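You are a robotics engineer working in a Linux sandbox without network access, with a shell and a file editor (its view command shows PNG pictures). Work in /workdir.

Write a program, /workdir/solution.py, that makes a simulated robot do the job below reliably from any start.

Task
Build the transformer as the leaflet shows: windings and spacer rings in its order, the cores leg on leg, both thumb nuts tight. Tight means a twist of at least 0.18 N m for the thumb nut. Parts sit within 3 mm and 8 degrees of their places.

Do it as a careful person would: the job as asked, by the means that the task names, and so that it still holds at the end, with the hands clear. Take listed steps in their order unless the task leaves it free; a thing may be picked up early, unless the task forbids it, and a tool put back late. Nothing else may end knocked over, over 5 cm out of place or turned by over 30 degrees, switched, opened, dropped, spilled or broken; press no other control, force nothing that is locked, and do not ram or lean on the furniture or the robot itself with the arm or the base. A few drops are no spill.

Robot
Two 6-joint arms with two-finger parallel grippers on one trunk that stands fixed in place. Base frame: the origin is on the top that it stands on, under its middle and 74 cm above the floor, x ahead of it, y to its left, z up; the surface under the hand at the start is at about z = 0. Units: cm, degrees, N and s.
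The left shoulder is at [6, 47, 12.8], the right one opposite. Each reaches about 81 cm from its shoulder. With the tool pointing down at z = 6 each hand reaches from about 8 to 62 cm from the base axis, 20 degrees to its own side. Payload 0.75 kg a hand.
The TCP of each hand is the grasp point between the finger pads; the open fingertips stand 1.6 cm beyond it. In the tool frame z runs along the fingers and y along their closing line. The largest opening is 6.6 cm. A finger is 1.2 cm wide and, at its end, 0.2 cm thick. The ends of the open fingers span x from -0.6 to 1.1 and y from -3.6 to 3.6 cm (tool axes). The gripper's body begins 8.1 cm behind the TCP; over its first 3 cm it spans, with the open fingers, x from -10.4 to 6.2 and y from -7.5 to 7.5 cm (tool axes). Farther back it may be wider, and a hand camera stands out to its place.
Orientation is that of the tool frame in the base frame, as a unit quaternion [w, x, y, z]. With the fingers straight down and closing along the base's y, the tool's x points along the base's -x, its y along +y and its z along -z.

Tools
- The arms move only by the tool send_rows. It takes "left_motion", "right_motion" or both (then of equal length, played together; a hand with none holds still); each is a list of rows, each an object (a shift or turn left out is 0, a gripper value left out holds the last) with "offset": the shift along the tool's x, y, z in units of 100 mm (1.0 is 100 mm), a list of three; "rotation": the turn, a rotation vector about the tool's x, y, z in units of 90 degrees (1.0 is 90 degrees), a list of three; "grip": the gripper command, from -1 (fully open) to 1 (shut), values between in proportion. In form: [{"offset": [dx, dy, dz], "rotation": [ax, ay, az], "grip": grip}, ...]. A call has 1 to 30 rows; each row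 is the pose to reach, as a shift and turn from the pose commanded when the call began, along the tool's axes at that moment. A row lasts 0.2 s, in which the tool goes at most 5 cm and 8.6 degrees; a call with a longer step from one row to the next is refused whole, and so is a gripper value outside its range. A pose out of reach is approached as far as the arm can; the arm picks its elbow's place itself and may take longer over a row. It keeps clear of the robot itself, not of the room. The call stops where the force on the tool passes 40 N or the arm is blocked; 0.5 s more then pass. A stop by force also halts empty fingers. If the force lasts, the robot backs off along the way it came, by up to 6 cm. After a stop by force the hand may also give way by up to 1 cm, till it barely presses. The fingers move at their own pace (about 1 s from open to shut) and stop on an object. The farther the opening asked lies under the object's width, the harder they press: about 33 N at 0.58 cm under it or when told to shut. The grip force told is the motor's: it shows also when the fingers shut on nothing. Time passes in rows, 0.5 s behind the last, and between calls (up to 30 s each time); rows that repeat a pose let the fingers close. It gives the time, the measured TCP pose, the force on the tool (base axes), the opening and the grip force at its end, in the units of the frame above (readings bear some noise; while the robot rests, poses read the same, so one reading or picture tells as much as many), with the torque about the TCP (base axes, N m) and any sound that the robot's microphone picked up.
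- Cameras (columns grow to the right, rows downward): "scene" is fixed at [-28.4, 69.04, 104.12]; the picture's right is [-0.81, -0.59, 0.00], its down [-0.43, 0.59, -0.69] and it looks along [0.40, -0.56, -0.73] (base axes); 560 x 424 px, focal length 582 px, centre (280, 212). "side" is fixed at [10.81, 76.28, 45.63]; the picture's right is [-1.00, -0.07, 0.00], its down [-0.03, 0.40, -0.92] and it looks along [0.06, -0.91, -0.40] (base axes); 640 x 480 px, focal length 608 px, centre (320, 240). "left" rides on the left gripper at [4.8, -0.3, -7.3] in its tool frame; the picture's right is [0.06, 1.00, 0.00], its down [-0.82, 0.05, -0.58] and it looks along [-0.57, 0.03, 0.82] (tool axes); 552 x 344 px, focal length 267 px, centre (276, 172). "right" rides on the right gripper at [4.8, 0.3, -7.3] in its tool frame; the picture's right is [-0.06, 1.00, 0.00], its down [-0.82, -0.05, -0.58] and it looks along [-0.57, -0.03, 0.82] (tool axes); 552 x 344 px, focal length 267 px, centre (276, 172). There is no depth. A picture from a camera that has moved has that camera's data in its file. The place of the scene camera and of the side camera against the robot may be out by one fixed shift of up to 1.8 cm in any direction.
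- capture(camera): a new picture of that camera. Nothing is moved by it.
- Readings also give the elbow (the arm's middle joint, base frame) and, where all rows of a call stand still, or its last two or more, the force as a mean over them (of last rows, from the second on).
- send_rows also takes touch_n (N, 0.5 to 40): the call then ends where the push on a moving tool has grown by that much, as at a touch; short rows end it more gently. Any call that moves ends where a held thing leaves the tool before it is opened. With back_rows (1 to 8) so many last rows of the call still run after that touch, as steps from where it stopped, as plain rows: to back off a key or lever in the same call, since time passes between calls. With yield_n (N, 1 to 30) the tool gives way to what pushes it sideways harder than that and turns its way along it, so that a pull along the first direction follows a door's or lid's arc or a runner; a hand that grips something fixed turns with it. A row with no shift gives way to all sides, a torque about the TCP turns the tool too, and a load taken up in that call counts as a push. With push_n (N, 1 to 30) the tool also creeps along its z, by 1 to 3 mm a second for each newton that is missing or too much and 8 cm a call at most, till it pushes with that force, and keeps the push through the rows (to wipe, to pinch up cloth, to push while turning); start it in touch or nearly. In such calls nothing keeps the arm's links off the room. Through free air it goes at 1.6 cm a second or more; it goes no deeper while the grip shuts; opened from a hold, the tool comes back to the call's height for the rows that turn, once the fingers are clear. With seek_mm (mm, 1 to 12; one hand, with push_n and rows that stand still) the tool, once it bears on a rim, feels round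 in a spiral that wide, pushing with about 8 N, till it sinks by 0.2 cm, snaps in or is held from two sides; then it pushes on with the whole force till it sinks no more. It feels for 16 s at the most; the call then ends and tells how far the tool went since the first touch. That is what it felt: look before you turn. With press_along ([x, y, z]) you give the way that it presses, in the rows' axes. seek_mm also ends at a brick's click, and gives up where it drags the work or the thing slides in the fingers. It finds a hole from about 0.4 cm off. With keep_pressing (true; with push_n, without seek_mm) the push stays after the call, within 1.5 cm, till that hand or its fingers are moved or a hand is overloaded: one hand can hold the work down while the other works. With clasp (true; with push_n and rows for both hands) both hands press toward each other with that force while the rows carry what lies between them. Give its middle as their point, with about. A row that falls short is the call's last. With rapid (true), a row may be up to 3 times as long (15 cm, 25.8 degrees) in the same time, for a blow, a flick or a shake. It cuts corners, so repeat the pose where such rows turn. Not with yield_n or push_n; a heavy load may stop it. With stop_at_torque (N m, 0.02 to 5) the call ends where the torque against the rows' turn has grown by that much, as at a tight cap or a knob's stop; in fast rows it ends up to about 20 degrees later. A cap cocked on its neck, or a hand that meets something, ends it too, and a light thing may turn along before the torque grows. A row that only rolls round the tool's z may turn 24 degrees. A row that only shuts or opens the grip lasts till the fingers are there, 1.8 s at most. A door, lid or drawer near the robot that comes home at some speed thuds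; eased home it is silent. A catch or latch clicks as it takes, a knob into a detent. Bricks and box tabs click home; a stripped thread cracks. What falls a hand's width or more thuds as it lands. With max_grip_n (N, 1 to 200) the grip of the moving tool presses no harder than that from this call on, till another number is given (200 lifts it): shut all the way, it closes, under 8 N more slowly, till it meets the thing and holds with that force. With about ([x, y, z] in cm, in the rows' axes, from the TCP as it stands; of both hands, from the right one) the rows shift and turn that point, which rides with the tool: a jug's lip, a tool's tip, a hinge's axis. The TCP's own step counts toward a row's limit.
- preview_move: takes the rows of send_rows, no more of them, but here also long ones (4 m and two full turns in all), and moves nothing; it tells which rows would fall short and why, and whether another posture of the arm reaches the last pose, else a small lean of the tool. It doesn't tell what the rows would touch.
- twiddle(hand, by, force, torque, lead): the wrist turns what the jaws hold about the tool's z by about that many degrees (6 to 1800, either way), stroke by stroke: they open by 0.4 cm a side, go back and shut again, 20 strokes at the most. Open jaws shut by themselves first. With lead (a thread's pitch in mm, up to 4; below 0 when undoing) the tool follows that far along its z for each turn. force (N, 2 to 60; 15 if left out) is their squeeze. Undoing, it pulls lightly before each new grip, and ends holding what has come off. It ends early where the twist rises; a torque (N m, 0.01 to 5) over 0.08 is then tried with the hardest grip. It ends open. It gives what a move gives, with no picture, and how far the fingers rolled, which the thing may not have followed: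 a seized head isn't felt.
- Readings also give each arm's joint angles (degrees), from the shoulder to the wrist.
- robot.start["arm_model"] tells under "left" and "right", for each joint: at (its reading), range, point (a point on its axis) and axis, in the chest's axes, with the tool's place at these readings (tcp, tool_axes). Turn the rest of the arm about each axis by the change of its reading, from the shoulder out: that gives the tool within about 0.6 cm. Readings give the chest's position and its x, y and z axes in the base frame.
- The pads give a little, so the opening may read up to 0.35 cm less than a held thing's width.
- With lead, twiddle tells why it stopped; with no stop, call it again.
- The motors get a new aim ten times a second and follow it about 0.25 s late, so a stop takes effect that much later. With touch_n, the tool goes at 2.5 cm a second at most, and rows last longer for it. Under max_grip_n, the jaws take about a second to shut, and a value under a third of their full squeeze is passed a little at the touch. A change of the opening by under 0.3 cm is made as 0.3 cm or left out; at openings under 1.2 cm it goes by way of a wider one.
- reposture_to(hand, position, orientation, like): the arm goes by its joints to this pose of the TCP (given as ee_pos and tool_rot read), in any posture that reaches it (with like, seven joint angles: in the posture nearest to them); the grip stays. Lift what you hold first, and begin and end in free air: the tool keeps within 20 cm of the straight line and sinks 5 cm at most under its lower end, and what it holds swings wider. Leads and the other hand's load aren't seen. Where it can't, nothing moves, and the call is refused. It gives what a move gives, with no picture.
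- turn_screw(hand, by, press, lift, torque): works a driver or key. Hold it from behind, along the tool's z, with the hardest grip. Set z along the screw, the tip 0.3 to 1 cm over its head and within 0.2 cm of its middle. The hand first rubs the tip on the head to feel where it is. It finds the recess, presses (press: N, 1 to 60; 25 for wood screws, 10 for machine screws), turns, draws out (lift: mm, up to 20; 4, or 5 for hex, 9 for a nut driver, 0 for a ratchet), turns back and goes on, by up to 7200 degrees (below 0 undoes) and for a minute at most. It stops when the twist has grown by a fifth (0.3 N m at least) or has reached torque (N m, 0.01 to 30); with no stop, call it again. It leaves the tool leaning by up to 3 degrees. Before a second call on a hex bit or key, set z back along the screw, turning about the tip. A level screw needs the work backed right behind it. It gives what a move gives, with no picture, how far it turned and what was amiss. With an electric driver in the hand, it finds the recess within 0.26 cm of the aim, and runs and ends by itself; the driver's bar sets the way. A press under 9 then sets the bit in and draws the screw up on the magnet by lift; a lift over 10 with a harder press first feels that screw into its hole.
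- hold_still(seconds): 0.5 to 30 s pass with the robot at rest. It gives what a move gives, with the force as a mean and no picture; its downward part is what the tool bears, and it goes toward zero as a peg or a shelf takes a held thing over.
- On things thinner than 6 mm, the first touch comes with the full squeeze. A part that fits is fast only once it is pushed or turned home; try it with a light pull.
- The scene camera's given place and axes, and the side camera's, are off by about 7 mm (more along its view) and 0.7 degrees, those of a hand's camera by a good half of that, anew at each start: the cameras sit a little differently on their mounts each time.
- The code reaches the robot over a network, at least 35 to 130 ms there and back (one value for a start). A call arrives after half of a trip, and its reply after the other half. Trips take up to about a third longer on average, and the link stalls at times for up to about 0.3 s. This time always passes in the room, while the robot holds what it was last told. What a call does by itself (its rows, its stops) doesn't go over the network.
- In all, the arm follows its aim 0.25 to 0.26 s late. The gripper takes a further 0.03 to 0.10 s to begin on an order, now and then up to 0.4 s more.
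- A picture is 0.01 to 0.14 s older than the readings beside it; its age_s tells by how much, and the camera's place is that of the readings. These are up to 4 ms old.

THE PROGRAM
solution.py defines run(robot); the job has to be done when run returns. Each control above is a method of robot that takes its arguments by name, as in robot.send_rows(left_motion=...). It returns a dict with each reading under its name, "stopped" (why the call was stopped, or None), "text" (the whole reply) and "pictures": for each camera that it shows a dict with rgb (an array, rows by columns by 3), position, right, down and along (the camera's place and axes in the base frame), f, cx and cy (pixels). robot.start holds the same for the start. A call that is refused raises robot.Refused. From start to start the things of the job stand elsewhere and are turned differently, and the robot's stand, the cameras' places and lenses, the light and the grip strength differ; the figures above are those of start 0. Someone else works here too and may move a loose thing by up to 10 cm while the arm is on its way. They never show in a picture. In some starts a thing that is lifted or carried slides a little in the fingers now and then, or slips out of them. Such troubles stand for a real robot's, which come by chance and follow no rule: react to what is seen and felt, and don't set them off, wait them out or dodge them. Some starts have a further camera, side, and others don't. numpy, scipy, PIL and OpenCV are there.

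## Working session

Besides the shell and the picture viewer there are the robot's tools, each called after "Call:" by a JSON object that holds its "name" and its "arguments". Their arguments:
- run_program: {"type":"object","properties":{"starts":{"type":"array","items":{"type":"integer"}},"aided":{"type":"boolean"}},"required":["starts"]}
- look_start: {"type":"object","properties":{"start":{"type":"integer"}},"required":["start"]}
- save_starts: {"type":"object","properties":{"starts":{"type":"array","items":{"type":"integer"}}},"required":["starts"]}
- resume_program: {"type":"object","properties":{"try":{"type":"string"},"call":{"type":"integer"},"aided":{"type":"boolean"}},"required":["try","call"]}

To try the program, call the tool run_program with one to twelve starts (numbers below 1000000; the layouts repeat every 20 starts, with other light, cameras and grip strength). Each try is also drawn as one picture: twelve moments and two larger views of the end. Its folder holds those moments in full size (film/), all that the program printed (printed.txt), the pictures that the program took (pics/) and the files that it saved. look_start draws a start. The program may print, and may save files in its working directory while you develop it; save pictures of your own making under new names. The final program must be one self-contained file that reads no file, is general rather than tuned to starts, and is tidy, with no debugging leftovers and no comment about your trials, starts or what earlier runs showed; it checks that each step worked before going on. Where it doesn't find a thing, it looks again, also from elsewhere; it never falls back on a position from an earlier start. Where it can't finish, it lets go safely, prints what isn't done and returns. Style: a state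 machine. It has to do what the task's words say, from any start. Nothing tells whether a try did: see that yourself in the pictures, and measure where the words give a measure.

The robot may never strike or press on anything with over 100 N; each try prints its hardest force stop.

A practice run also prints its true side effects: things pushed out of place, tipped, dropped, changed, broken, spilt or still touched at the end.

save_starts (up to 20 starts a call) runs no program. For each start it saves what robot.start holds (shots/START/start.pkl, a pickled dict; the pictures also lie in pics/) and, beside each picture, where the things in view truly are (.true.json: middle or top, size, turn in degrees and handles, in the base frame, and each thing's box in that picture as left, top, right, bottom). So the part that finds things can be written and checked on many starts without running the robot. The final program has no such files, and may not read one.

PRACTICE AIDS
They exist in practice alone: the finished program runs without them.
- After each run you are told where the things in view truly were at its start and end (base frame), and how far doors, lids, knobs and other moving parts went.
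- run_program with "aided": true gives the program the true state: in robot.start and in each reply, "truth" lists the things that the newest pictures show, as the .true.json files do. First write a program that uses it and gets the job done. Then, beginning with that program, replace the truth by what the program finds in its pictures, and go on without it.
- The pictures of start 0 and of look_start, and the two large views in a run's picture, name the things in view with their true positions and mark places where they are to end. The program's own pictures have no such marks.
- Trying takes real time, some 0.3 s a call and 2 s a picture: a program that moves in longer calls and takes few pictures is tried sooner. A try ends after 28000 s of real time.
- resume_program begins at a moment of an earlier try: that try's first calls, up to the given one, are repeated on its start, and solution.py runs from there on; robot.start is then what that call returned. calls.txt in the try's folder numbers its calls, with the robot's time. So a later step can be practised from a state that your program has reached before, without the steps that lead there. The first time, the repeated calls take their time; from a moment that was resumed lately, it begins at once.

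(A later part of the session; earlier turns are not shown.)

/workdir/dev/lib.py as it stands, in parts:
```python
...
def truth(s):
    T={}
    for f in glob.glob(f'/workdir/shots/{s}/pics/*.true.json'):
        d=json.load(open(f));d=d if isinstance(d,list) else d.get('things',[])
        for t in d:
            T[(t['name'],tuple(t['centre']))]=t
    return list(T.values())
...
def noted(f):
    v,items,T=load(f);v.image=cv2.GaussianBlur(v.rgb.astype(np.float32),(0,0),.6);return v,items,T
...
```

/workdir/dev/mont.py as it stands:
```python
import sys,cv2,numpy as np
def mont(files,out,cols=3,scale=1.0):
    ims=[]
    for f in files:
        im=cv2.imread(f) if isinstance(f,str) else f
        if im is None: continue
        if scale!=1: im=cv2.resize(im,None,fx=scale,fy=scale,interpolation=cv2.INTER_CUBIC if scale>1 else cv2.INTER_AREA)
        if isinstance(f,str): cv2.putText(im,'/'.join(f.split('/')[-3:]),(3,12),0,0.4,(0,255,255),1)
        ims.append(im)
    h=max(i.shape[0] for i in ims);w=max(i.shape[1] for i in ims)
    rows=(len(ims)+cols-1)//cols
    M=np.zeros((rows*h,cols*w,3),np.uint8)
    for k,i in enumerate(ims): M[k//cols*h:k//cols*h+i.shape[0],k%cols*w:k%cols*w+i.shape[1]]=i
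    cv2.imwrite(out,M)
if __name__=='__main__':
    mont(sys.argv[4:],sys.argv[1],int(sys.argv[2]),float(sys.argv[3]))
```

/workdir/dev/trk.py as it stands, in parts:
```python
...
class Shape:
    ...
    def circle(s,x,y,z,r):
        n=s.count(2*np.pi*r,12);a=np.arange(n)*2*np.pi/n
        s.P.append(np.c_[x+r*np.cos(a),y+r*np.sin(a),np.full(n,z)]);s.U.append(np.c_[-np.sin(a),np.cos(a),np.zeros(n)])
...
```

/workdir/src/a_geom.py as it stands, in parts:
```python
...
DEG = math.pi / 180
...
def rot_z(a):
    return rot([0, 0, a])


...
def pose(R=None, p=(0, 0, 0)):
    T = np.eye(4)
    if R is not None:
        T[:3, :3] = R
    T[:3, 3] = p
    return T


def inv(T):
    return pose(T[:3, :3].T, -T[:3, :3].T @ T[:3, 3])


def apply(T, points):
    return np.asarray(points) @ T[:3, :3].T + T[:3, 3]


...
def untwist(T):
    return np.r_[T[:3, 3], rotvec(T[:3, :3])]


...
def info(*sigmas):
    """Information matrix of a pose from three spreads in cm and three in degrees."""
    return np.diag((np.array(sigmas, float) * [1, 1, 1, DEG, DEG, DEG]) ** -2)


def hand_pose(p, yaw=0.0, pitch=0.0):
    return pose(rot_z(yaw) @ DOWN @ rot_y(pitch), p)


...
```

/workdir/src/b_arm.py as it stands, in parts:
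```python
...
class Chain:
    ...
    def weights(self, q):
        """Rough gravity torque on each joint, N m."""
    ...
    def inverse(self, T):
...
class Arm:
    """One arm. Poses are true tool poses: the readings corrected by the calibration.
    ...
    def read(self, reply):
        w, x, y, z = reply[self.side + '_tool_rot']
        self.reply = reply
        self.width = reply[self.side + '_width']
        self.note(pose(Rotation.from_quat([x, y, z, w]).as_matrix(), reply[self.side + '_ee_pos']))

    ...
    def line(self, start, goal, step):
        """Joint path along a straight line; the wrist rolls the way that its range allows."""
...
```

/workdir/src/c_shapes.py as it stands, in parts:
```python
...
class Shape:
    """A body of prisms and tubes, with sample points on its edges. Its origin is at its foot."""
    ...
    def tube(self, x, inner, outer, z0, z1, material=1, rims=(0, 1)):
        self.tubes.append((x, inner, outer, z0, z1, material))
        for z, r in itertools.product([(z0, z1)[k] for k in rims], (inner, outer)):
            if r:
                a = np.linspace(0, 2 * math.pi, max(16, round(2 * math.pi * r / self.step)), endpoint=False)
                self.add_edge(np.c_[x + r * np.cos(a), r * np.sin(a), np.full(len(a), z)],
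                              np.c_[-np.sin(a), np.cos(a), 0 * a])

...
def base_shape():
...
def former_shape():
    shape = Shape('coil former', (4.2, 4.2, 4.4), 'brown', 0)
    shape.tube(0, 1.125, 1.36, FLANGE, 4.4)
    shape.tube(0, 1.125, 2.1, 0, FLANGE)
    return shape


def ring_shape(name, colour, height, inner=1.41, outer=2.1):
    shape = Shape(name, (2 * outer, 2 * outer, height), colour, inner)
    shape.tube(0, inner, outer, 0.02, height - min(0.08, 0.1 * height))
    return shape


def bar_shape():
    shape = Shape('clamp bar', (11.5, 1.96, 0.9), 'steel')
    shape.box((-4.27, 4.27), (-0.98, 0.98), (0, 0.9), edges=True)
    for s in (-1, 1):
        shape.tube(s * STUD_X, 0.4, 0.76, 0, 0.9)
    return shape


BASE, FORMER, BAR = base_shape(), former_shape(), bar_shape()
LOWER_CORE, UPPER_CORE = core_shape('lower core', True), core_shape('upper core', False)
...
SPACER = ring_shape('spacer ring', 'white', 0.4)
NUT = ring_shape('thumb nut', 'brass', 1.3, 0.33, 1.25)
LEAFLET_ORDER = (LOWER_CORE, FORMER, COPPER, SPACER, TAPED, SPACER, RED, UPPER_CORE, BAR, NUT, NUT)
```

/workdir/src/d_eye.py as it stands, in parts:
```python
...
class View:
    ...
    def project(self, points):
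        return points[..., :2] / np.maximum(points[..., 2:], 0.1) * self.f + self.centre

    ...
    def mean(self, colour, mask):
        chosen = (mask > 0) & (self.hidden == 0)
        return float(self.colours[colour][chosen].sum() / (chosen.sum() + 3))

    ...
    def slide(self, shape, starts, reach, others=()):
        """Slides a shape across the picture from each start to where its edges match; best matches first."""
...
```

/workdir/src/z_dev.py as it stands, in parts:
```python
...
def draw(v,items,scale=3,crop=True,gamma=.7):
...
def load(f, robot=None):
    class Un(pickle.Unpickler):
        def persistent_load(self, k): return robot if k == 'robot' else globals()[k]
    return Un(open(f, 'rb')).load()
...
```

```bash
cd /workdir; export OMP_NUM_THREADS=1; python3 - <<'E'
s=open('src/c_shapes.py').read()
s=s.replace('''def bar_shape():''','''def nut_shape():
    shape = Shape('thumb nut', (2.5, 2.5, 1.3), 'brass', 0.32, step=0.16)
    shape.tube(0, 0.318, 1.2, 1.15, 1.3, rims=(1,))
    shape.tube(0, 0.318, 1.255, 0.45, 1.15, rims=(0,))
    shape.tube(0, 0.318, 0.6, 0, 0.45, rims=())
    return shape


def bar_shape():''')
s=s.replace("NUT = ring_shape('thumb nut', 'brass', 1.3, 0.33, 1.25)\n","")
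s=s.replace("BASE, FORMER, BAR = base_shape(), former_shape(), bar_shape()","BASE, FORMER, BAR, NUT = base_shape(), former_shape(), bar_shape(), nut_shape()")
s=s.replace('''def ring_shape(name, colour, height, inner=1.41, outer=2.1):
    shape = Shape(name, (2 * outer, 2 * outer, height), colour, inner)
    shape.tube(0, inner, outer, 0.02,''','''def ring_shape(name, colour, height):
    shape = Shape(name, (4.2, 4.2, height), colour, 1.41)
    shape.tube(0, 1.41, 2.1, 0.02,''')
open('src/c_shapes.py','w').write(s)
E
cat > /tmp/n.py <<'E'
exec(open('/workdir/dev/lib.py').read())
U=np.array([1,1,1,DEG,DEG,DEG]);ims=[]
for run in('025_start25','025_start36'):
    for f in sorted(glob.glob(f'runs/{run}/n/*_nut.pkl'))[:7:2]:
        v,it,_=noted(f);k=int(os.path.basename(f)[:3]);b=load(f'runs/{run}/n/{k-1:03d}_base.pkl')[1][0][1]
        x=5*np.sign((inv(b)@it[0][1])[0,3]);T=b@pose(p=(x,0,7.98))
        fit=v.fit(NUT,v.slide(NUT,[T@pose(p=(0,0,.3))],8)[0],info(.3,.3,.3,1.5,1.5,2));print('stud',k,'%.2f'%fit.support,untwist(inv(T)@fit.pose)/U)
for run in('025_start25','025_start36','024_start4','024_start16','024_start18'):
    n=0
    for f in sorted(glob.glob(f'runs/{run}/n/*'))[75:]:
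        if 'base' in f or 'nut' in f: continue
        v,it,_=noted(f)
        if it[0][0] is not NUT or n>3: continue
        n+=1
        fit=v.fit(NUT,it[0][1],info(.3,.3,.3,1.5,1.5,2));P=(v.camera if 'close' in f else v.arm.mount)@fit.pose
        print(run,os.path.basename(f),'%.2f'%fit.support,untwist(inv(it[0][1])@fit.pose)/U,P[:3,3],P[:3,2])
        if n in(1,3):
            sc=4;im=draw(v,[(NUT,fit.pose)],sc,False);c=v.project(apply(fit.pose,[0,0,.7]));ims.append(cv2.getRectSubPix(im,(330,330),tuple(c*sc)))
mont(ims[:8],'/tmp/a.png',4)
E
python3 /tmp/n.py
```

```text
stud 95 0.99 [ 0.06 -0.02  0.65 -0.42 -0.5   0.  ]
stud 99 1.00 [ 0.03 -0.02  0.46 -0.59 -0.57 -0.  ]
stud 103 0.96 [ 0.04 -0.02  0.29 -0.77 -0.94  0.  ]
stud 107 1.00 [ 0.02 -0.01  0.09 -0.53 -0.74  0.  ]
stud 91 1.00 [ 0.01 -0.03  0.6   0.35 -0.42  0.  ]
stud 95 0.98 [ 0.   -0.02  0.42  0.39 -0.21 -0.  ]
stud 99 0.99 [-0.01 -0.03  0.26  0.64 -0.13  0.  ]
stud 103 0.97 [ 0.02 -0.01  0.09  0.18 -0.12  0.  ]
025_start25 086_close.pkl 0.87 [-0.07 -0.    0.22 -0.53 -1.23 -0.  ] [ 35.13 -43.4    0.11] [-0.02  0.01  1.  ]
025_start25 087_held.pkl 0.97 [-0.25  0.01  0.31  0.13  0.53  0.  ] [ 0.15 -0.01  1.91] [ 0.02 -0.   -1.  ]
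025_start25 088_held.pkl 0.94 [-0.3   0.02  0.37  0.31  1.1  -0.  ] [0.19 0.   1.86] [ 0.01 -0.   -1.  ]
025_start25 090_held.pkl 0.96 [-0.3   0.01  0.37  0.25  1.06  0.  ] [0.19 0.   1.86] [ 0.01 -0.   -1.  ]
025_start36 082_close.pkl 0.70 [ 0.    0.27 -0.62  0.38 -0.1   0.01] [ 10.21 -21.87  -0.63] [-0.   -0.01  1.  ]
025_start36 083_held.pkl 0.97 [-0.19  0.02  0.3   0.32  0.33  0.  ] [0.26 0.02 1.9 ] [ 0.03 -0.01 -1.  ]
025_start36 084_held.pkl 0.92 [-0.17  0.01  0.26  0.19 -0.31  0.  ] [ 0.24 -0.01  1.94] [ 0.03  0.01 -1.  ]
025_start36 086_held.pkl 0.90 [-0.23  0.    0.34 -0.04  0.85 -0.  ] [ 0.3  -0.01  1.87] [ 0.01  0.01 -1.  ]
024_start4 094_close.pkl 0.83 [-0.07 -0.06  0.25  0.34 -0.73  0.  ] [ 24.94 -25.31   0.26] [-0.01 -0.01  1.  ]
024_start4 095_held.pkl 0.97 [-0.22  0.02  0.29 -0.33  0.68 -0.  ] [ 0.12 -0.02  1.95] [ 0.02  0.01 -1.  ]
024_start4 096_held.pkl 0.88 [-0.21  0.02  0.31 -0.18  0.41 -0.  ] [ 0.08 -0.02  2.23] [ 0.03  0.01 -1.  ]
024_start4 098_held.pkl 0.91 [-0.22  0.03  0.31  0.31  0.38  0.  ] [ 0.11 -0.01  2.21] [ 0.02 -0.   -1.  ]
024_start16 083_close.pkl 0.87 [-0.   -0.14  0.32  0.74 -0.23  0.  ] [ 10.18 -22.06   0.3 ] [-0.   -0.02  1.  ]
024_start16 084_held.pkl 0.97 [-0.23 -0.    0.32  0.29  0.51  0.  ] [ 0.2  -0.    1.93] [ 0.02 -0.01 -1.  ]
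024_start16 085_held.pkl 0.91 [-0.23 -0.    0.33  0.27  0.68 -0.  ] [ 0.19 -0.    1.95] [ 0.03 -0.01 -1.  ]
024_start16 087_held.pkl 0.95 [-0.25 -0.01  0.35  0.06  0.93 -0.  ] [ 0.2  -0.01  1.93] [ 0.02 -0.   -1.  ]
024_start18 099_close.pkl 0.87 [-0.05 -0.1   0.26  0.43 -0.61  0.  ] [ 20.23 -24.77   0.22] [-0.01 -0.01  1.  ]
024_start18 100_held.pkl 0.97 [-0.24  0.    0.32 -0.31  0.75  0.  ] [ 0.18 -0.01  1.92] [ 0.02  0.01 -1.  ]
024_start18 101_held.pkl 0.98 [-0.25  0.    0.34 -0.31  0.87 -0.  ] [ 0.18 -0.01  1.91] [ 0.02  0.01 -1.  ]
024_start18 103_held.pkl 0.96 [-0.27  0.    0.37 -0.28  0.99 -0.  ] [ 0.17 -0.01  1.92] [ 0.02  0.01 -1.  ]
```

View /tmp/a.png

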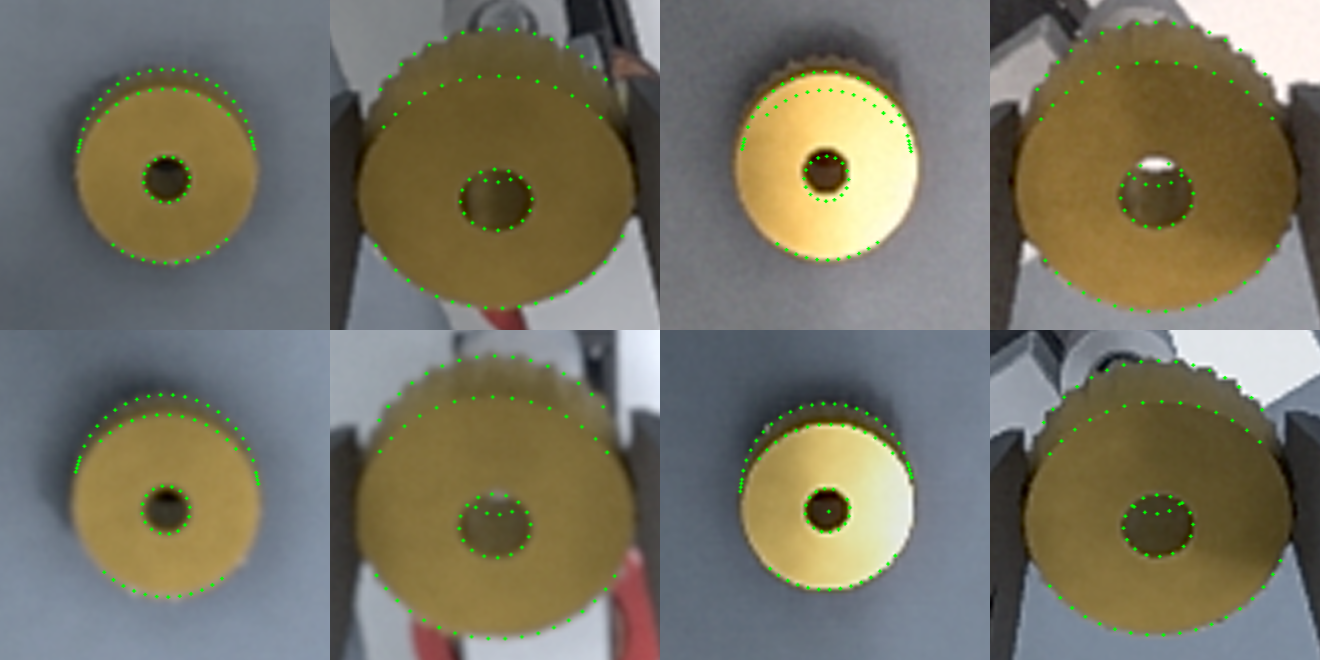

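```bash
cd /workdir; export OMP_NUM_THREADS=1; sed -i 's/shape.tube(0, 0.318, 1.255, 0.45, 1.15, rims=(0,))/shape.tube(0, 0, 1.255, 0.45, 1.2)/; s/shape.tube(0, 0.318, 1.2, 1.15, 1.3, rims=(1,))/shape.tube(0, 0.318, 1.2, 1.2, 1.3, rims=(1,))/; s/shape.tube(0, 0.318, 0.6, 0, 0.45, rims=())/shape.tube(0, 0, 0.6, 0, 0.45, rims=())/' src/c_shapes.py
sed -i "s/fit=v.fit(NUT,it\[0\]\[1\],info(.3,.3,.3,1.5,1.5,2));P/fit=v.fit(NUT,it[0][1],info(.3,.3,.3,1.5,1.5,2)) if 'held' in f else sight_part(v,NUT,levelled(v.camera@it[0][1]),0,1.5).fit;P/" /tmp/n.py; python3 /tmp/n.py | cut -c1-125
cat > /tmp/b.py <<'E'
exec(open('/workdir/dev/lib.py').read())
def plays(run):
    L=[];f=open(glob.glob(f'runs/{run}*/plays.pkl')[0],'rb')
    while 1:
        try: L.append(pickle.load(f))
        except EOFError: return L
S=pickle.load(open('shots/1/start.pkl','rb'))
class Rb: start=S
CH={s:Arm(Rb,s).chain for s in('left','right')}
E
cat > /tmp/b2.py <<'E'
exec(open('/tmp/b.py').read())
L=[p for p in plays('025_start25') if p[1]=='right']
for c,side,q0,path,cmd,h,learn,q,band,w,F in L[-112:-45]:
    W=CH[side].weights(q)
    print(c,'L' if learn else '-',' | '.join('%6.2f %6.2f %5.2f [%5.2f %4.2f]'%((path[-1][j]-q0[j])/DEG,(q[j]-q0[j])/DEG,(cmd[j]-q[j])/DEG,*band[j]/DEG) for j in(1,2)),'W %.1f %.1f'%(W[1],W[2]))
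E
python3 /tmp/b2.py
```

```text
stud 95 0.99 [ 0.05 -0.02  0.64 -0.31 -0.31 -0.  ]
stud 99 0.99 [ 0.02 -0.01  0.44 -0.25 -0.37 -0.  ]
stud 103 0.96 [ 0.02 -0.01  0.27 -0.46 -0.6  -0.  ]
stud 107 0.99 [ 0.01  0.    0.07 -0.33 -0.47 -0.  ]
stud 91 1.00 [ 0.   -0.03  0.59  0.19 -0.33  0.  ]
stud 95 0.99 [-0.   -0.02  0.42  0.4  -0.25  0.  ]
stud 99 0.98 [-0.02 -0.04  0.24  0.43  0.04 -0.  ]
stud 103 0.98 [ 0.02 -0.02  0.08  0.1  -0.01 -0.  ]
025_start25 086_close.pkl 0.91 [-0.03  0.    0.05 -0.06 -0.13 -0.02] [ 35.17 -43.39  -0.06] [-0.  0.  1.]
025_start25 087_held.pkl 0.99 [-0.25  0.01  0.3   0.02  0.35 -0.  ] [ 0.14 -0.01  1.92] [ 0.02  0.   -1.  ]
025_start25 088_held.pkl 0.94 [-0.3   0.02  0.37  0.27  0.7  -0.  ] [ 0.19 -0.    1.86] [ 0.02 -0.   -1.  ]
025_start25 090_held.pkl 0.96 [-0.3   0.01  0.38  0.21  0.79 -0.  ] [0.2  0.   1.85] [ 0.02 -0.   -1.  ]
025_start36 082_close.pkl 0.84 [-0.   -0.04  0.05 -0.09  0.12  0.01] [ 10.16 -22.18   0.04] [ 0. -0.  1.]
025_start36 083_held.pkl 0.99 [-0.18  0.01  0.28  0.49  0.2  -0.  ] [0.24 0.02 1.92] [ 0.03 -0.01 -1.  ]
025_start36 084_held.pkl 0.96 [-0.17  0.01  0.25  0.34 -0.12  0.  ] [ 0.24 -0.01  1.95] [ 0.02  0.01 -1.  ]
025_start36 086_held.pkl 0.92 [-0.23  0.    0.34  0.06  0.3  -0.  ] [ 0.3  -0.02  1.87] [ 0.02  0.01 -1.  ]
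024_start4 094_close.pkl 0.88 [-0.02 -0.02  0.02  0.04  0.15 -0.01] [ 24.99 -25.25   0.02] [ 0. -0.  1.]
024_start4 095_held.pkl 0.99 [-0.21  0.02  0.28 -0.28  0.71 -0.  ] [ 0.11 -0.02  1.96] [ 0.02  0.01 -1.  ]
024_start4 096_held.pkl 0.88 [-0.21  0.03  0.3  -0.09  0.57 -0.  ] [ 0.08 -0.02  2.24] [ 0.02  0.01 -1.  ]
024_start4 098_held.pkl 0.94 [-0.22  0.04  0.32  0.32  0.36 -0.  ] [ 0.11 -0.    2.2 ] [ 0.02 -0.   -1.  ]
024_start16 083_close.pkl 0.90 [-0.   -0.09  0.14 -0.17  0.06 -0.03] [ 10.17 -22.01   0.12] [ 0. -0.  1.]
024_start16 084_held.pkl 0.99 [-0.22 -0.    0.31  0.56  0.47  0.  ] [0.19 0.   1.95] [ 0.02 -0.01 -1.  ]
024_start16 085_held.pkl 0.92 [-0.22 -0.    0.31  0.27  0.5   0.  ] [ 0.18 -0.01  1.96] [ 0.03 -0.01 -1.  ]
024_start16 087_held.pkl 0.96 [-0.24 -0.01  0.33  0.13  0.59 -0.  ] [ 0.19 -0.01  1.95] [ 0.03 -0.   -1.  ]
024_start18 099_close.pkl 0.91 [-0.03 -0.04  0.05 -0.08  0.12  0.12] [ 20.24 -24.71   0.01] [-0. -0.  1.]
024_start18 100_held.pkl 0.99 [-0.24  0.    0.31 -0.15  0.69 -0.  ] [ 0.18 -0.01  1.93] [ 0.02  0.   -1.  ]
024_start18 101_held.pkl 0.99 [-0.24  0.    0.33 -0.14  0.62 -0.  ] [ 0.17 -0.01  1.93] [ 0.02  0.   -1.  ]
024_start18 103_held.pkl 0.97 [-0.26  0.    0.36 -0.24  0.66 -0.  ] [ 0.16 -0.01  1.93] [ 0.03  0.01 -1.  ]
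359 L  -5.63  -6.46 -1.13 [-0.62 1.33] |  -3.06  -2.77 -0.50 [ 0.05 0.28] W 4.3 3.4
361 L  18.09  18.61  0.21 [-0.21 0.94] | -38.01 -38.13  0.42 [-0.09 0.39] W 7.0 3.9
363 L   0.10   0.25  0.08 [-0.61 0.83] |   0.79   0.59  0.61 [ 0.01 0.41] W 7.0 3.9
364 L   0.21   0.30  0.06 [-0.67 0.82] |   0.81   0.63  0.69 [ 0.09 0.42] W 7.0 3.9
366 L   0.00   0.01 -0.70 [-0.69 0.81] |   0.00  -0.00  0.15 [ 0.15 0.43] W 7.0 3.9
367 L   0.00  -0.05 -0.64 [-0.69 0.81] |   0.00   0.05  0.09 [ 0.15 0.43] W 7.0 3.9
368 L   0.00  -0.02 -0.67 [-0.69 0.81] |   0.00   0.03  0.12 [ 0.15 0.43] W 7.0 3.9
369 L   0.00   0.07 -0.76 [-0.69 0.81] |   0.00  -0.09  0.23 [ 0.15 0.43] W 7.0 3.9
370 -   1.26   1.25  0.14 [-0.69 0.81] |   0.00   0.01  0.13 [ 0.15 0.43] W 7.1 3.8
377 L  -1.80  -1.32 -1.98 [-0.69 0.81] |   3.77   3.78  0.57 [ 0.15 0.43] W 7.0 3.8
378 L  -0.45  -0.37 -2.03 [-0.93 1.04] |   0.00  -0.00  0.15 [ 0.14 0.43] W 6.9 3.8
387 L   0.00  -0.08 -0.86 [-0.94 1.05] |   0.00   0.11  0.04 [ 0.14 0.43] W 6.9 3.8
447 L  -1.36  -2.01 -1.34 [-0.94 1.05] |  -2.79  -2.46 -0.61 [ 0.14 0.43] W 6.8 3.9
449 L  11.20  10.65  0.74 [-0.74 0.94] | -16.44 -16.17  0.29 [-0.01 0.57] W 8.0 4.0
451 L -38.86 -39.88 -0.34 [-0.31 1.05] |  63.75  63.74  0.31 [-0.25 0.54] W 2.6 3.1
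453 L   6.07   5.66  1.34 [ 0.30 0.64] |   8.23   8.22  0.31 [-0.24 0.54] W 2.6 2.5
454 L   2.07   2.55  0.85 [ 0.50 0.83] |   0.00  -0.02 -0.22 [-0.24 0.54] W 2.8 2.3
455 L  -0.45  -0.32 -0.48 [ 0.37 0.71] |   0.00  -0.07 -0.17 [-0.24 0.54] W 2.7 2.4
456 L   0.00  -0.05  0.37 [ 0.31 0.77] |   0.00   0.04 -0.28 [-0.24 0.54] W 2.7 2.4
458 L  -1.76  -1.97 -0.24 [ 0.31 0.77] |  -6.38  -6.39 -0.77 [-0.24 0.54] W 2.8 2.7
460 L  51.58  51.13  1.62 [ 0.45 0.72] | -76.00 -73.94 -1.75 [-0.23 0.54] W 9.1 3.7
461 L   1.87   1.88  1.62 [ 0.81 0.82] |  -0.69  -0.77 -2.23 [-2.01 0.30] W 9.3 3.7
463 L  -0.65  -0.17  1.14 [ 0.81 0.82] |  -9.98  -8.88 -3.33 [-1.97 0.26] W 9.4 3.8
464 L -12.61 -12.73  1.38 [ 0.52 0.74] |  17.02  15.84 -0.88 [-2.52 0.46] W 8.5 4.0
467 L   3.88   3.95  1.30 [ 0.61 0.76] |   5.68   5.50 -0.74 [-1.52 0.60] W 8.6 3.7
468 L   0.00   0.08  0.48 [ 0.57 0.75] |   1.07   0.87 -0.61 [-1.42 0.61] W 8.6 3.7
470 L  -2.58  -1.78 -0.99 [ 0.57 0.75] |  -3.69  -3.54 -2.12 [-1.35 0.62] W 8.6 3.8
472 L   1.84   2.92 -2.06 [ 0.17 1.15] | -18.22 -19.54  0.58 [-1.42 0.69] W 9.0 4.0
474 L  -0.78  -0.47 -2.28 [-0.59 1.37] |   2.22   1.72  0.88 [-0.48 0.87] W 9.0 4.0
475 L  -0.21  -0.52 -1.82 [-0.71 1.41] |   1.46   1.71  0.37 [-0.29 0.91] W 8.9 4.0
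477 L   0.00   0.13 -0.76 [-0.63 1.38] |   0.00  -0.34 -0.02 [-0.36 0.89] W 9.0 4.0
478 -   1.24   0.21  0.43 [-1.32 0.72] |   0.00   0.19 -0.04 [ 0.15 0.45] W 9.0 4.0
479 -   1.10   0.04  0.46 [-1.32 0.72] |   0.00   0.21 -0.06 [ 0.15 0.45] W 9.0 4.0
481 L  -0.22  -0.06 -2.20 [-1.32 0.72] |  -2.11  -2.22 -0.19 [ 0.15 0.45] W 9.0 4.0
482 L   0.14  -0.02 -0.45 [-1.36 0.75] |   1.71   1.68  0.64 [ 0.18 0.43] W 9.0 4.0
484 L   0.00   0.03 -1.33 [-1.30 0.79] |   0.00   0.01  0.18 [ 0.18 0.43] W 9.0 4.0
485 L   0.00  -0.08 -1.22 [-1.30 0.79] |   0.00   0.15  0.04 [ 0.18 0.43] W 9.0 4.0
486 L   0.00   0.03 -1.33 [-1.30 0.79] |   0.00  -0.06  0.14 [ 0.08 0.37] W 9.0 4.0
487 -   1.10   0.12  0.46 [-1.30 0.79] |   0.00  -0.08  0.16 [ 0.08 0.37] W 9.0 4.0
488 -   1.19   0.29  0.38 [-1.30 0.79] |   0.00   0.03  0.05 [ 0.08 0.37] W 9.0 4.0
490 L  -0.21  -0.46 -1.83 [-1.30 0.79] |  -2.12  -1.59 -0.82 [ 0.08 0.37] W 9.0 4.0
491 L   0.72   0.08  0.15 [-1.23 0.74] |   0.75   0.79  0.37 [-0.05 0.46] W 9.0 4.0
493 L   0.00  -0.04 -1.03 [-1.07 0.86] |   0.00   0.08 -0.14 [-0.06 0.46] W 9.0 4.0
494 L   0.00  -0.07 -1.00 [-1.07 0.86] |   0.00   0.11 -0.17 [-0.06 0.46] W 9.0 4.0
495 L   0.00   0.10 -1.17 [-1.07 0.86] |   0.00  -0.18  0.12 [-0.06 0.46] W 9.0 4.0
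496 L   0.00   0.05 -1.12 [-1.07 0.86] |   0.00  -0.05  0.11 [ 0.06 0.37] W 9.0 4.0
497 L   0.00  -0.10 -0.97 [-1.07 0.86] |   0.00   0.17 -0.11 [ 0.06 0.37] W 9.0 4.0
498 L   0.00   0.05 -1.12 [-1.07 0.86] |   0.00  -0.09  0.06 [-0.02 0.31] W 9.0 4.0
499 L   0.00   0.06 -1.12 [-1.07 0.86] |   0.00  -0.10  0.08 [-0.02 0.31] W 9.0 4.0
500 L   0.00  -0.07 -1.00 [-1.07 0.86] |   0.00   0.08 -0.10 [-0.02 0.31] W 9.0 4.0
501 L   0.00  -0.11 -0.96 [-1.07 0.86] |   0.00   0.13 -0.15 [-0.02 0.31] W 9.0 4.0
502 L   0.00   0.01 -1.08 [-1.07 0.86] |   0.00   0.05 -0.12 [-0.07 0.27] W 9.0 4.0
503 L   0.00   0.04 -1.11 [-1.07 0.86] |   0.00  -0.07 -0.00 [-0.07 0.27] W 9.0 4.0
504 L   0.00   0.04 -1.11 [-1.07 0.86] |   0.00  -0.10  0.02 [-0.07 0.27] W 9.0 4.0
505 -   1.55   0.64  0.71 [-1.07 0.86] |   0.00   0.06 -0.14 [-0.07 0.27] W 9.0 4.0
506 -   1.04   0.31  0.53 [-1.07 0.86] |   0.00  -0.06 -0.01 [-0.07 0.27] W 9.0 4.0
508 L  -0.20   0.00 -2.13 [-1.07 0.86] |  -2.14  -2.56  0.08 [-0.07 0.27] W 9.0 4.0
509 L  -0.72  -0.67 -2.07 [-1.12 0.89] |   3.19   2.92  0.49 [ 0.01 0.22] W 9.0 4.0
511 L   0.00  -0.03 -1.11 [-1.14 0.90] |   0.00   0.23 -0.16 [ 0.07 0.24] W 9.0 4.0
512 L   0.00   0.04 -1.18 [-1.14 0.90] |   0.00  -0.05  0.03 [-0.01 0.21] W 9.0 4.0
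513 L   0.00  -0.15 -0.99 [-1.14 0.90] |   0.00   0.23 -0.24 [-0.01 0.21] W 9.0 4.0
514 L   0.00   0.07 -0.98 [-0.91 0.80] |   0.00  -0.17  0.09 [-0.08 0.17] W 9.0 4.0
515 L   0.00   0.05 -0.96 [-0.91 0.80] |   0.00   0.02 -0.04 [-0.01 0.13] W 9.0 4.0
516 L   0.00  -0.01 -0.90 [-0.91 0.80] |   0.00   0.02 -0.03 [-0.01 0.13] W 9.0 4.0
517 -   0.94   0.07  0.77 [-0.91 0.80] |   0.00   0.08 -0.09 [-0.01 0.13] W 9.0 4.0
518 -   1.00   0.22  0.67 [-0.91 0.80] |   0.00  -0.10  0.09 [-0.01 0.13] W 9.0 4.0
520 L  -0.21  -0.12 -1.81 [-0.91 0.80] |  -2.12  -1.40 -0.86 [-0.01 0.13] W 9.0 4.0
```

```bash
cd /workdir; export OMP_NUM_THREADS=1; cat >> /tmp/b.py <<'E'
def scatter(sets,title,w=440,h=330,yr=None):
    im=np.full((h,w,3),255,np.uint8);X=np.concatenate([s[0] for s in sets]);Y=np.concatenate([s[1] for s in sets])
    x0,x1=X.min(),X.max();y0,y1=yr or (Y.min(),Y.max());f=lambda x,y:(int(30+(x-x0)/(x1-x0+1e-9)*(w-40)),int(h-20-(y-y0)/(y1-y0+1e-9)*(h-40)))
    for y in np.arange(math.ceil(y0*2)/2,y1,.5): cv2.line(im,f(x0,y),f(x1,y),(220,220,220));cv2.putText(im,'%.1f'%y,(0,f(0,y)[1]+4),0,.35,(0,0,0))
    for x,y,c,r in sets:
        for a,b,k in zip(x,y,r): cv2.circle(im,f(a,b),2 if k else 3,c,-1 if k else 1)
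    cv2.putText(im,'%s x %.1f..%.1f'%(title,x0,x1),(35,12),0,.45,(0,0,0));return im
E
cat > /tmp/b3.py <<'E'
exec(open('/tmp/b.py').read())
ims=[]
for j,yr in((1,(-2.8,2)),(2,(-1.5,1.5)),(4,(-.8,.8))):
  for run in('025_start25','025_start36'):
    sets=[]
    for side,cols in(('left',((0,0,255),(0,140,255))),('right',((255,0,0),(0,160,0)))):
        for sg,col in zip((1,-1),cols):
            R=[(CH[side].weights(p[7])[j],(p[4][j]-p[7][j])/DEG,abs(p[7][j]-p[2][j])<3*DEG) for p in plays(run) if p[1]==side and p[5][j]==sg and sg*(p[7][j]-p[2][j])>.25*DEG and p[7][2]>28*DEG]
            if R: R=np.array(R);sets.append((R[:,0],R[:,1],col,R[:,2]))
    ims.append(scatter(sets,'%s j%d'%(run,j),yr=yr))
mont(ims[0::2]+ims[1::2],'/tmp/a.png',3)
E
python3 /tmp/b3.py
```

```text
(no output)
```

View /tmp/a.png

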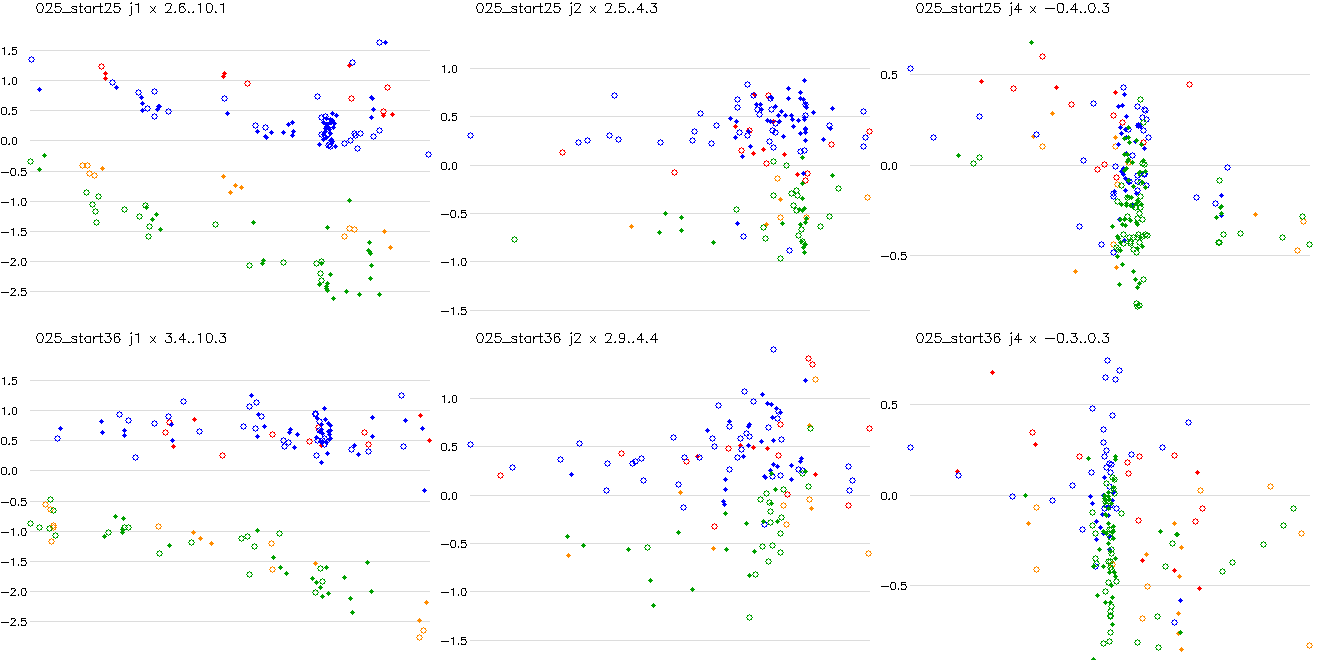

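```bash
cd /workdir; export OMP_NUM_THREADS=1; cat > /tmp/b4.py <<'E'
exec(open('/tmp/b.py').read())
from scipy.optimize import minimize
runs=sys.argv[1:] or ['025_start25','025_start36']
D=[]
for run in runs:
    P=plays(run)
    for side in CH:
        D.append([(p[2]/DEG,p[3][-1]/DEG,p[4]/DEG,p[5],p[6],p[7]/DEG,CH[side].weights(p[7]),p[8]/DEG) for p in P if p[1]==side])
def score(j,th,show=False):
    c0,c1,h0,h1=th[:4];dc,dh,qc,R,tau,rl=np.exp(th[4:]);E=[];S=[]
    for L in D:
        x=np.zeros(2);P=np.diag([.3**2,(.25*(h0+h1*5))**2])
        for q0,goal,cmd,h,learn,q,W,band in L:
            d=np.abs(goal-q0).max();k=math.exp(-d/tau);x[0]*=k;P[0]*=k;P[:,0]*=k;P[0,0]+=dc**2*(1-k*k)+qc**2;P[1,1]+=dh**2*min(d,30)/30
            if h[j]==0 or not learn: continue
            H=np.array([1,h[j]]);e=cmd[j]-q[j]-(c0+c1*W[j]+h[j]*(h0+h1*abs(W[j]))+H@x);s=H@P@H+R**2+(rl*min(d,20)/20)**2
            if q[2]>26: E.append(e);S.append((s,d))
            g=P@H/s/max(1,abs(e)/(2*s**.5));x=x+g*e;P=P-np.outer(g,H@P)
    E=np.array(E);S=np.array(S)
    if show: return [round(float(np.sqrt(np.mean(E[m]**2))),3) for m in(S[:,1]<1.5,(S[:,1]>1.5)&(S[:,1]<10),S[:,1]>10)],len(E)
    return np.mean(2.5*np.log(1+E**2/S[:,0]/4)+.5*np.log(S[:,0]))
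for j,t in enumerate([(0,0,.19,0),(.45,-.155,.45,.085),(0,0,.42,0),(0,0,.17,0),(0,-.9,.2,0),(0,0,.17,0)]):
    th=np.r_[t,np.log([.3,.03,.02,.13,30,.1])];free=[0,2,4,5,6,7,8,9]+([1,3] if j==1 else [1] if j==4 else [])
    def f(x): a=th.copy();a[free]=x;return score(j,a)+1e-3*np.sum((a-th)**2)
    r=minimize(f,th[free],method='BFGS',options=dict(maxiter=25,eps=1e-4));a=th.copy();a[free]=r.x
    print(j,a[:4],'dc dh qc R tau rl',np.exp(a[4:]).round(3).tolist(),score(j,th,1),score(j,a,1))
E
time python3 /tmp/b4.py; grep -h errors runs/025_start{25,36}/log.txt | sed 's/.*base/base/'
cat > /tmp/q.py <<'E'
exec(open('/tmp/b.py').read())
for s in range(20):
    b=[t for t in truth(s) if t['name']=='transformer base']
    if not b: continue
    b=b[0];T=pose(rot_z(b['yaw']*DEG),[*b['centre'][:2],0]);o=[]
    for x in(-5,5):
        p=apply(T,[x,0,10.6]);o.append(max(c.inverse(hand_pose(p))[2]/DEG for c in CH.values()))
    print(s,np.round(b['centre'][:2]),np.round(o),end=' | ')
E
python3 /tmp/q.py
```

```text
0 [-0.09  0.    0.12  0.  ] dc dh qc R tau rl [0.175, 0.003, 0.01, 0.04, 50.17, 0.057] ([0.099, 0.12, 0.379], 286) ([0.134, 0.131, 0.393], 286)
1 [ 0.69 -0.16  0.44  0.07] dc dh qc R tau rl [0.281, 0.008, 0.016, 0.132, 154.492, 0.064] ([0.212, 0.278, 0.383], 334) ([0.213, 0.273, 0.308], 334)
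2 [-0.07  0.    0.38  0.  ] dc dh qc R tau rl [0.265, 0.011, 0.016, 0.184, 52.953, 0.077] ([0.304, 0.405, 0.469], 315) ([0.272, 0.403, 0.458], 315)
3 [0.17 0.   0.1  0.  ] dc dh qc R tau rl [0.31, 0.008, 0.009, 0.091, 84.999, 0.048] ([0.147, 0.197, 0.416], 419) ([0.14, 0.167, 0.425], 419)
4 [-0.08 -0.41  0.17  0.  ] dc dh qc R tau rl [0.148, 0.006, 0.012, 0.179, 64.903, 0.086] ([0.252, 0.307, 0.316], 434) ([0.218, 0.298, 0.319], 434)
5 [-0.02  0.    0.16  0.  ] dc dh qc R tau rl [0.368, 0.011, 0.011, 0.133, 137.904, 0.087] ([0.199, 0.281, 0.475], 621) ([0.188, 0.243, 0.471], 621)
base [ 35.53 -10.41] 62.62436118700994
base [32.02 -6.43] 6.46563204585741
1 [29. -0.] [74. 61.] | 2 [23. -2.] [77. 90.] | 3 [ 33. -14.] [103.  80.] | 6 [28.  6.] [77. 82.] | 7 [23. -1.] [88. 76.] | 8 [33. -7.] [91. 57.] | 9 [28.  4.] [62. 89.] | 10 [29. -6.] [92. 59.] | 12 [28.  5.] [83. 71.] | 15 [26. -7.] [69. 98.] | 17 [31.  2.] [67. 70.] | 19 [23.  0.] [79. 71.] | 
real	0m17.962s
user	0m17.870s
sys	0m0.040s
```

```bash
cd /workdir; for s in 25 36; do echo == $s; sed -n '/\] screw/,/PLAN/p' runs/025_start$s/log.txt | grep -E "^ base" | cut -c1-90; done; grep -A3 -m1 "\] carry" <(sed -n '/\] tighten/,$p' runs/025_start25/log.txt) | cut -c1-90; head -c 600 runs/025_start25/calls.txt; grep -iE "sound|crack|thud|click" runs/025_start*/calls.txt | cut -c1-200 | head
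```

```text
== 25
 base 0.83 193 [ 0.02 -0.02  0.07  0.14 -0.01  0.02]
 base 0.84 213 [-0.41 -0.07  0.08  0.27  0.19  0.2 ]
 base 0.82 213 [-0.11 -0.01  0.09  0.26  0.1   0.17]
 base 0.83 211 [-0.05 -0.03  0.08  0.23  0.15  0.41]
 base 0.82 216 [-0.    0.    0.09  0.26  0.19  0.13]
 base 0.82 215 [-0.03  0.02  0.09  0.34  0.14 -0.19]
 base 0.81 215 [-0.01 -0.03  0.07  0.28  0.22  0.05]
 base 0.95 217 [ 0.03 -0.05 -0.01 -0.06  0.11 -0.64]
== 36
 base 0.81 186 [ 0.03  0.07  0.15 -0.62 -0.01  0.06]
 base 0.84 182 [-0.05 -0.    0.16 -0.6   0.06  0.31]
 base 0.85 178 [-0.03 -0.04  0.17 -0.5  -0.01 -0.05]
 base 0.82 181 [-0.09  0.02  0.18 -0.55  0.13 -0.02]
 base 0.80 187 [-0.12 -0.08  0.13 -0.69  0.12  0.21]
 base 0.78 187 [-0.06  0.03  0.15 -0.48 -0.12  0.01]
 base 0.81 181 [-0.05  0.03  0.14 -0.53 -0.13 -0.47]
 base 0.95 309 [-0.13  0.18  0.1  -0.13 -0.07 -2.33]
 base 0.71 230 [ 0.03  0.02  0.07 -0.47 -0.24 -0.27]
 base 0.77 245 [ 0.14 -0.49  0.09 -0.65  0.01 -3.87]
 base 0.83 189 [-0.02  0.01  0.08 -0.5  -0.18  0.03]
 base 0.43 310 [ 0.22  0.12  0.07 -0.06  0.26 -0.79]
[471] carry
 held 0.94 37 [ 0.04  0.   -0.06  0.12 -0.28  0.07]
 base 0.99 155 [ 0.01  0.01  0.02 -0.06  0.01  0.17]
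[474] aim
1 3.2 s send_rows
2 4.4 s send_rows
3 6.5 s send_rows
4 6.6 s capture
5 7.8 s send_rows
6 7.9 s capture
7 9.1 s send_rows
8 9.1 s capture
9 10.3 s send_rows
10 10.4 s capture
11 11.6 s send_rows
12 11.6 s capture
13 12.8 s send_rows
14 12.9 s capture
15 14.1 s send_rows
16 14.1 s capture
17 16.5 s send_rows
18 18.5 s send_rows
19 18.6 s capture
20 19.6 s send_rows
21 19.6 s capture
22 20.8 s send_rows
23 20.9 s capture
24 22.1 s send_rows
25 22.2 s capture
26 23.4 s send_rows
27 23.4 s capture
28 24.6 s send_rows
29 24.7 s capture
30 25.9 s send_rows
31 25.9 s capture
32 27.9 s send_rows
33 36
```

```bash
cd /workdir; for f in runs/024*/log.txt runs/025*/log.txt; do awk '/PLAN/{p=$2 $3} /dipped/{d=$0} /entered/{print p, d, $0}' $f | head -22; done | sed 's/[][,]/ /g' | awk '{if($12>-0.2 || $20>-0.2) printf "%s dq1 %s dq2 %s | arm xy %s %s z %s | F %s %s %s | seen z %s\n",$1,$5,$6,$10,$11,$12,$16,$17,$18,$22}' | awk '$15>-0.2' | head -0; for f in runs/024*/log.txt runs/025*/log.txt; do awk '/PLAN/{p=$2 $3} /dipped/{d=$0} /entered/{print p, d, $0}' $f | head -16; done | sed 's/[][,]/ /g' | awk '{if($22>-0.2) printf "%s %s dq1 %s dq2 %s | xy %s %s z %s | F %s %s %s | seen z %s\n",$1,$3,$5,$6,$10,$11,$12,$16,$17,$18,$22; else {n++; s+=$18; ss+=$18*$18; if($18>4) print "   in but F",$1,$18}} END{print n,s/n,sqrt(ss/n-s*s/n/n)}'; grep -h "  lower" runs/02[45]*/log.txt | sed 's/[][,]/ /g' | awk '{printf "%s/%s ",$4,$10}'
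```

```text
coilformer 0.45 dq1 0.41 dq2 -0.01 | xy 0.07 -0.13 z 0.39 | F -1.4 3.1 0.6 | seen z 0.39
coilformer 0.45 dq1 0.35 dq2 -0.17 | xy -0.05 -0.03 z 0.3 | F -1.0 3.2 0.3 | seen z 0.32
tapedwinding 0.45 dq1 1.88 dq2 -1.08 | xy -0.23 0.38 z 0.07 | F -0.8 0.0 2.8 | seen z 0.08
spacerring 0.45 dq1 0.73 dq2 0.2 | xy 0.06 0.07 z 0.01 | F 1.1 0.3 1.1 | seen z 0.03
clampbar 0.45 dq1 1.16 dq2 -0.07 | xy -0.04 -0.04 z -0.09 | F -0.4 0.3 1.1 | seen z 0.02
clampbar 0.45 dq1 0.59 dq2 0.14 | xy -0.03 -0.01 z -0.15 | F 0.3 1.1 1.0 | seen z -0.12
clampbar 0.45 dq1 0.68 dq2 0.13 | xy -0.03 -0.04 z -0.14 | F 0.6 0.8 0.9 | seen z -0.09
lowercore 0.45 dq1 0.82 dq2 -0.05 | xy 0.06 -0.07 z -0.15 | F -2.1 -2.8 3.0 | seen z -0.09
lowercore 0.45 dq1 0.72 dq2 0.08 | xy 0.03 0.05 z -0.16 | F -2.8 -3.3 2.5 | seen z -0.16
lowercore 0.3 dq1 0.98 dq2 0. | xy -0.03 0.03 z -0.24 | F -0.7 -0.3 -0.7 | seen z -0.16
lowercore 0.45 dq1 0.74 dq2 -0.02 | xy 0.06 0.01 z -0.17 | F -2.8 -2.4 1.8 | seen z -0.17
coilformer 0.45 dq1 0.5 dq2 -0.18 | xy 0.17 -0.07 z 0.08 | F -3.5 -2.6 6.2 | seen z 0.13
uppercore 0.45 dq1 2.64 dq2 -0.99 | xy 0.64 -0.08 z 0.2 | F -3.9 -3.9 3.7 | seen z 0.24
thumbnut 0.45 dq1 0.25 dq2 0.39 | xy -0.22 -0.07 z 0.39 | F -2.0 -2.8 -1.7 | seen z 0.41
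thumbnut 0.45 dq1 0.41 dq2 -0.05 | xy 0.11 0.01 z 0.34 | F -1.2 -3.3 0.3 | seen z 0.39
thumbnut 0.45 dq1 0.95 dq2 -0. | xy 0.03 -0.15 z 0.24 | F -1.7 -3.5 -0.1 | seen z 0.29
thumbnut 0.45 dq1 0.29 dq2 -0.03 | xy 0.19 -0.01 z 0.3 | F 0.6 0.7 0.0 | seen z 0.3
thumbnut 0.45 dq1 0.03 dq2 0.18 | xy -0.06 0.08 z 0.28 | F -1.6 -2.2 -0.8 | seen z 0.27
thumbnut 0.45 dq1 0.04 dq2 0.23 | xy 0.05 -0.15 z 0.32 | F -1.0 -1.4 -0.3 | seen z 0.31
thumbnut 0.45 dq1 1.07 dq2 -0.05 | xy 0.08 0.01 z -0.04 | F 0.1 -0.1 1.0 | seen z -0.06
60 0.211667 1.06835
-0.1/-2.6 0.04/2.6 -0.22/0.4 0.11/2.3 0.11/1.1 0.05/3.2 0.03/2.0 0.07/5.7 -0.41/-0.4 -0.05/-0.4 -0.54/1.2 -0.1/1.4 -0.15/2.0 -0.13/1.4 0.13/2.9 -0.1/-0.3 0.11/0.5 0./1.5 -0.02/-2.5 -0.01/1.0 -0.01/0.1 0.03/1.8 -0.1/0.3 -0.15/3.1 -0.04/-0.3 0.05/0.0 -0.12/0.9 0.04/2.1 0.03/0.7 0.02/0.8 0.08/1.6 -0.06/-0.9 0.15/2.1 0.08/1.4 0.03/0.8 -0.15/4.1 0.07/3.2 -0.12/1.2 -0.02/1.4 -0.33/1.7 -0.22/-1.5 -0.09/-0.3 -0./-0.2 -0.02/1.0 -0.1/2.6 0.05/-0.7 -0.06/1.5 -1.61/6.6 -0.06/2.2 -0.57/0.7 0.04/2.1 0.04/1.3 -0.14/-1.4 -0.1/0.2 
```

```bash
cd /workdir; grep -h -B9 -A7 "  lower.*-1.61" runs/02[45]*/log.txt | grep -v "^   s" | cut -c1-170; grep -h -A6 -E "  lower \[ *[-0-9.]+ +[-0-9.]+ +-0.5" runs/02[45]*/log.txt | grep -E "lower|check " | cut -c1-120; echo; grep -h " check " runs/02[45]*/log.txt | sed 's/[][]/ /g' | awk '{k=$2$3; if(!(k in a)||$4<a[k])a[k]=$4; if(!(k in c)||$7<c[k])c[k]=$7; z[k]=z[k]" "$10} END{for(k in a) print k,"minsup",a[k],"mincol",c[k],"z",substr(z[k],1,70)}'; grep -h " held " runs/02[45]*/log.txt | awk '{print $2}' | sort -n | head -12 | tr '\n' ' '; grep -h " base " runs/02[45]*/log.txt | grep -v errors | awk '{print $2}' | sort -n | head -24 | tr '\n' ' '
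```

```text
 settled False [-0.01 -0.   -0.    1.93  1.37  0.14] hover 2.301943878617373
[142] enter
 dipped 0.3 [-0.01 -1.33  0.34  0.03 -0.2   0.01] [ 0.11 -0.14 -1.11  0.75  1.15 -0.15] [0.7, -3.6, -2.3]
 held 0.83 91 [ 0.01  0.01 -0.01 -0.17 -1.24  0.  ]
 base 0.91 240 [-0.03 -0.02  0.06  0.15 -0.34 -0.07]
 entered [ 0.11 -0.16 -1.13  0.59 -0.01 -0.16]
[144] lower
  lower [-0.08  0.27 -1.61  1.69  0.66  0.11] [-0.5, -2.4, 6.6]
[145] release
[146] check
 base 0.96 348 [ 0.02  0.01  0.06  0.25 -0.1   0.01]
 check coil former 0.96 44 col 0.89 [ 0.   -0.    0.01 -0.05  0.07 -0.  ]
 check copper winding 0.81 40 col 0.99 [ 0.02 -0.05 -0.03  0.07  0.01  0.  ]
[149] choose
PLAN spacer ring right cost 0.1 pitch 0 [32.08 -6.52  3.17]
  lower [ 0.01  0.11 -0.54  0.41  0.29  0.14] [1.1, -0.7, 1.2]
 check coil former 0.94 93 col 0.99 [-0.01 -0.06  0.05 -0.51 -0.1  -0.  ]
  lower [-0.09  0.14 -0.57  0.95  0.32 -0.3 ] [-0.4, 2.7, 0.7]
 check coil former 0.98 43 col 0.83 [ 0.   -0.01 -0.02 -0.04 -0.    0.  ]
 check taped winding 0.90 64 col 1.00 [-0.02 -0.06 -0.04 -0.   -0.18 -0.  ]

tapedwinding minsup 0.80 mincol 1.00 z  -0.08 0.04 -0.22 0.06 0.04 -0.04
copperwinding minsup 0.81 mincol 0.99 z  -0.12 -0.07 -0.14 -0.08 -0.11 -0.03
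clampbar minsup 0.87 mincol 1.00 z  0.04 0.12 0.05 0.03 0.09 0.1
redwinding minsup 0.77 mincol 0.91 z  0.03 -0.01 -0.12 0.03 -0. -0.03
coilformer minsup 0.00 mincol 0.53 z  0.08 0.02 0.11 -0.05 0.1 0.02 0. 0. 0.05 0.07 0.07 0.02 0.06 -0.06 0.
thumbnut minsup 0.85 mincol 0.33 z  0. -0.08
uppercore minsup 0.92 mincol 0.97 z  0.14 -0.07 0.06 -0.01 -0. -0.04
spacerring minsup 0.82 mincol 1.00 z  0.07 0.06 0.09 0.08 0.05 0.06 0.08 0.08 0.07 0.03 0.08 0.07
lowercore minsup 0.92 mincol 1.00 z  0. 0.02 -0.03 0.02 0.01 -0.
left left right 0.65 0.69 0.75 0.76 0.76 0.79 0.81 0.81 0.82 the the the the 0.38 0.43 0.48 0.53 0.71 0.76 0.76 0.77 0.77 0.77 0.78 0.80 0.80 0.80 0.81 0.81 0.81 0.81 0.81 0.81 
```

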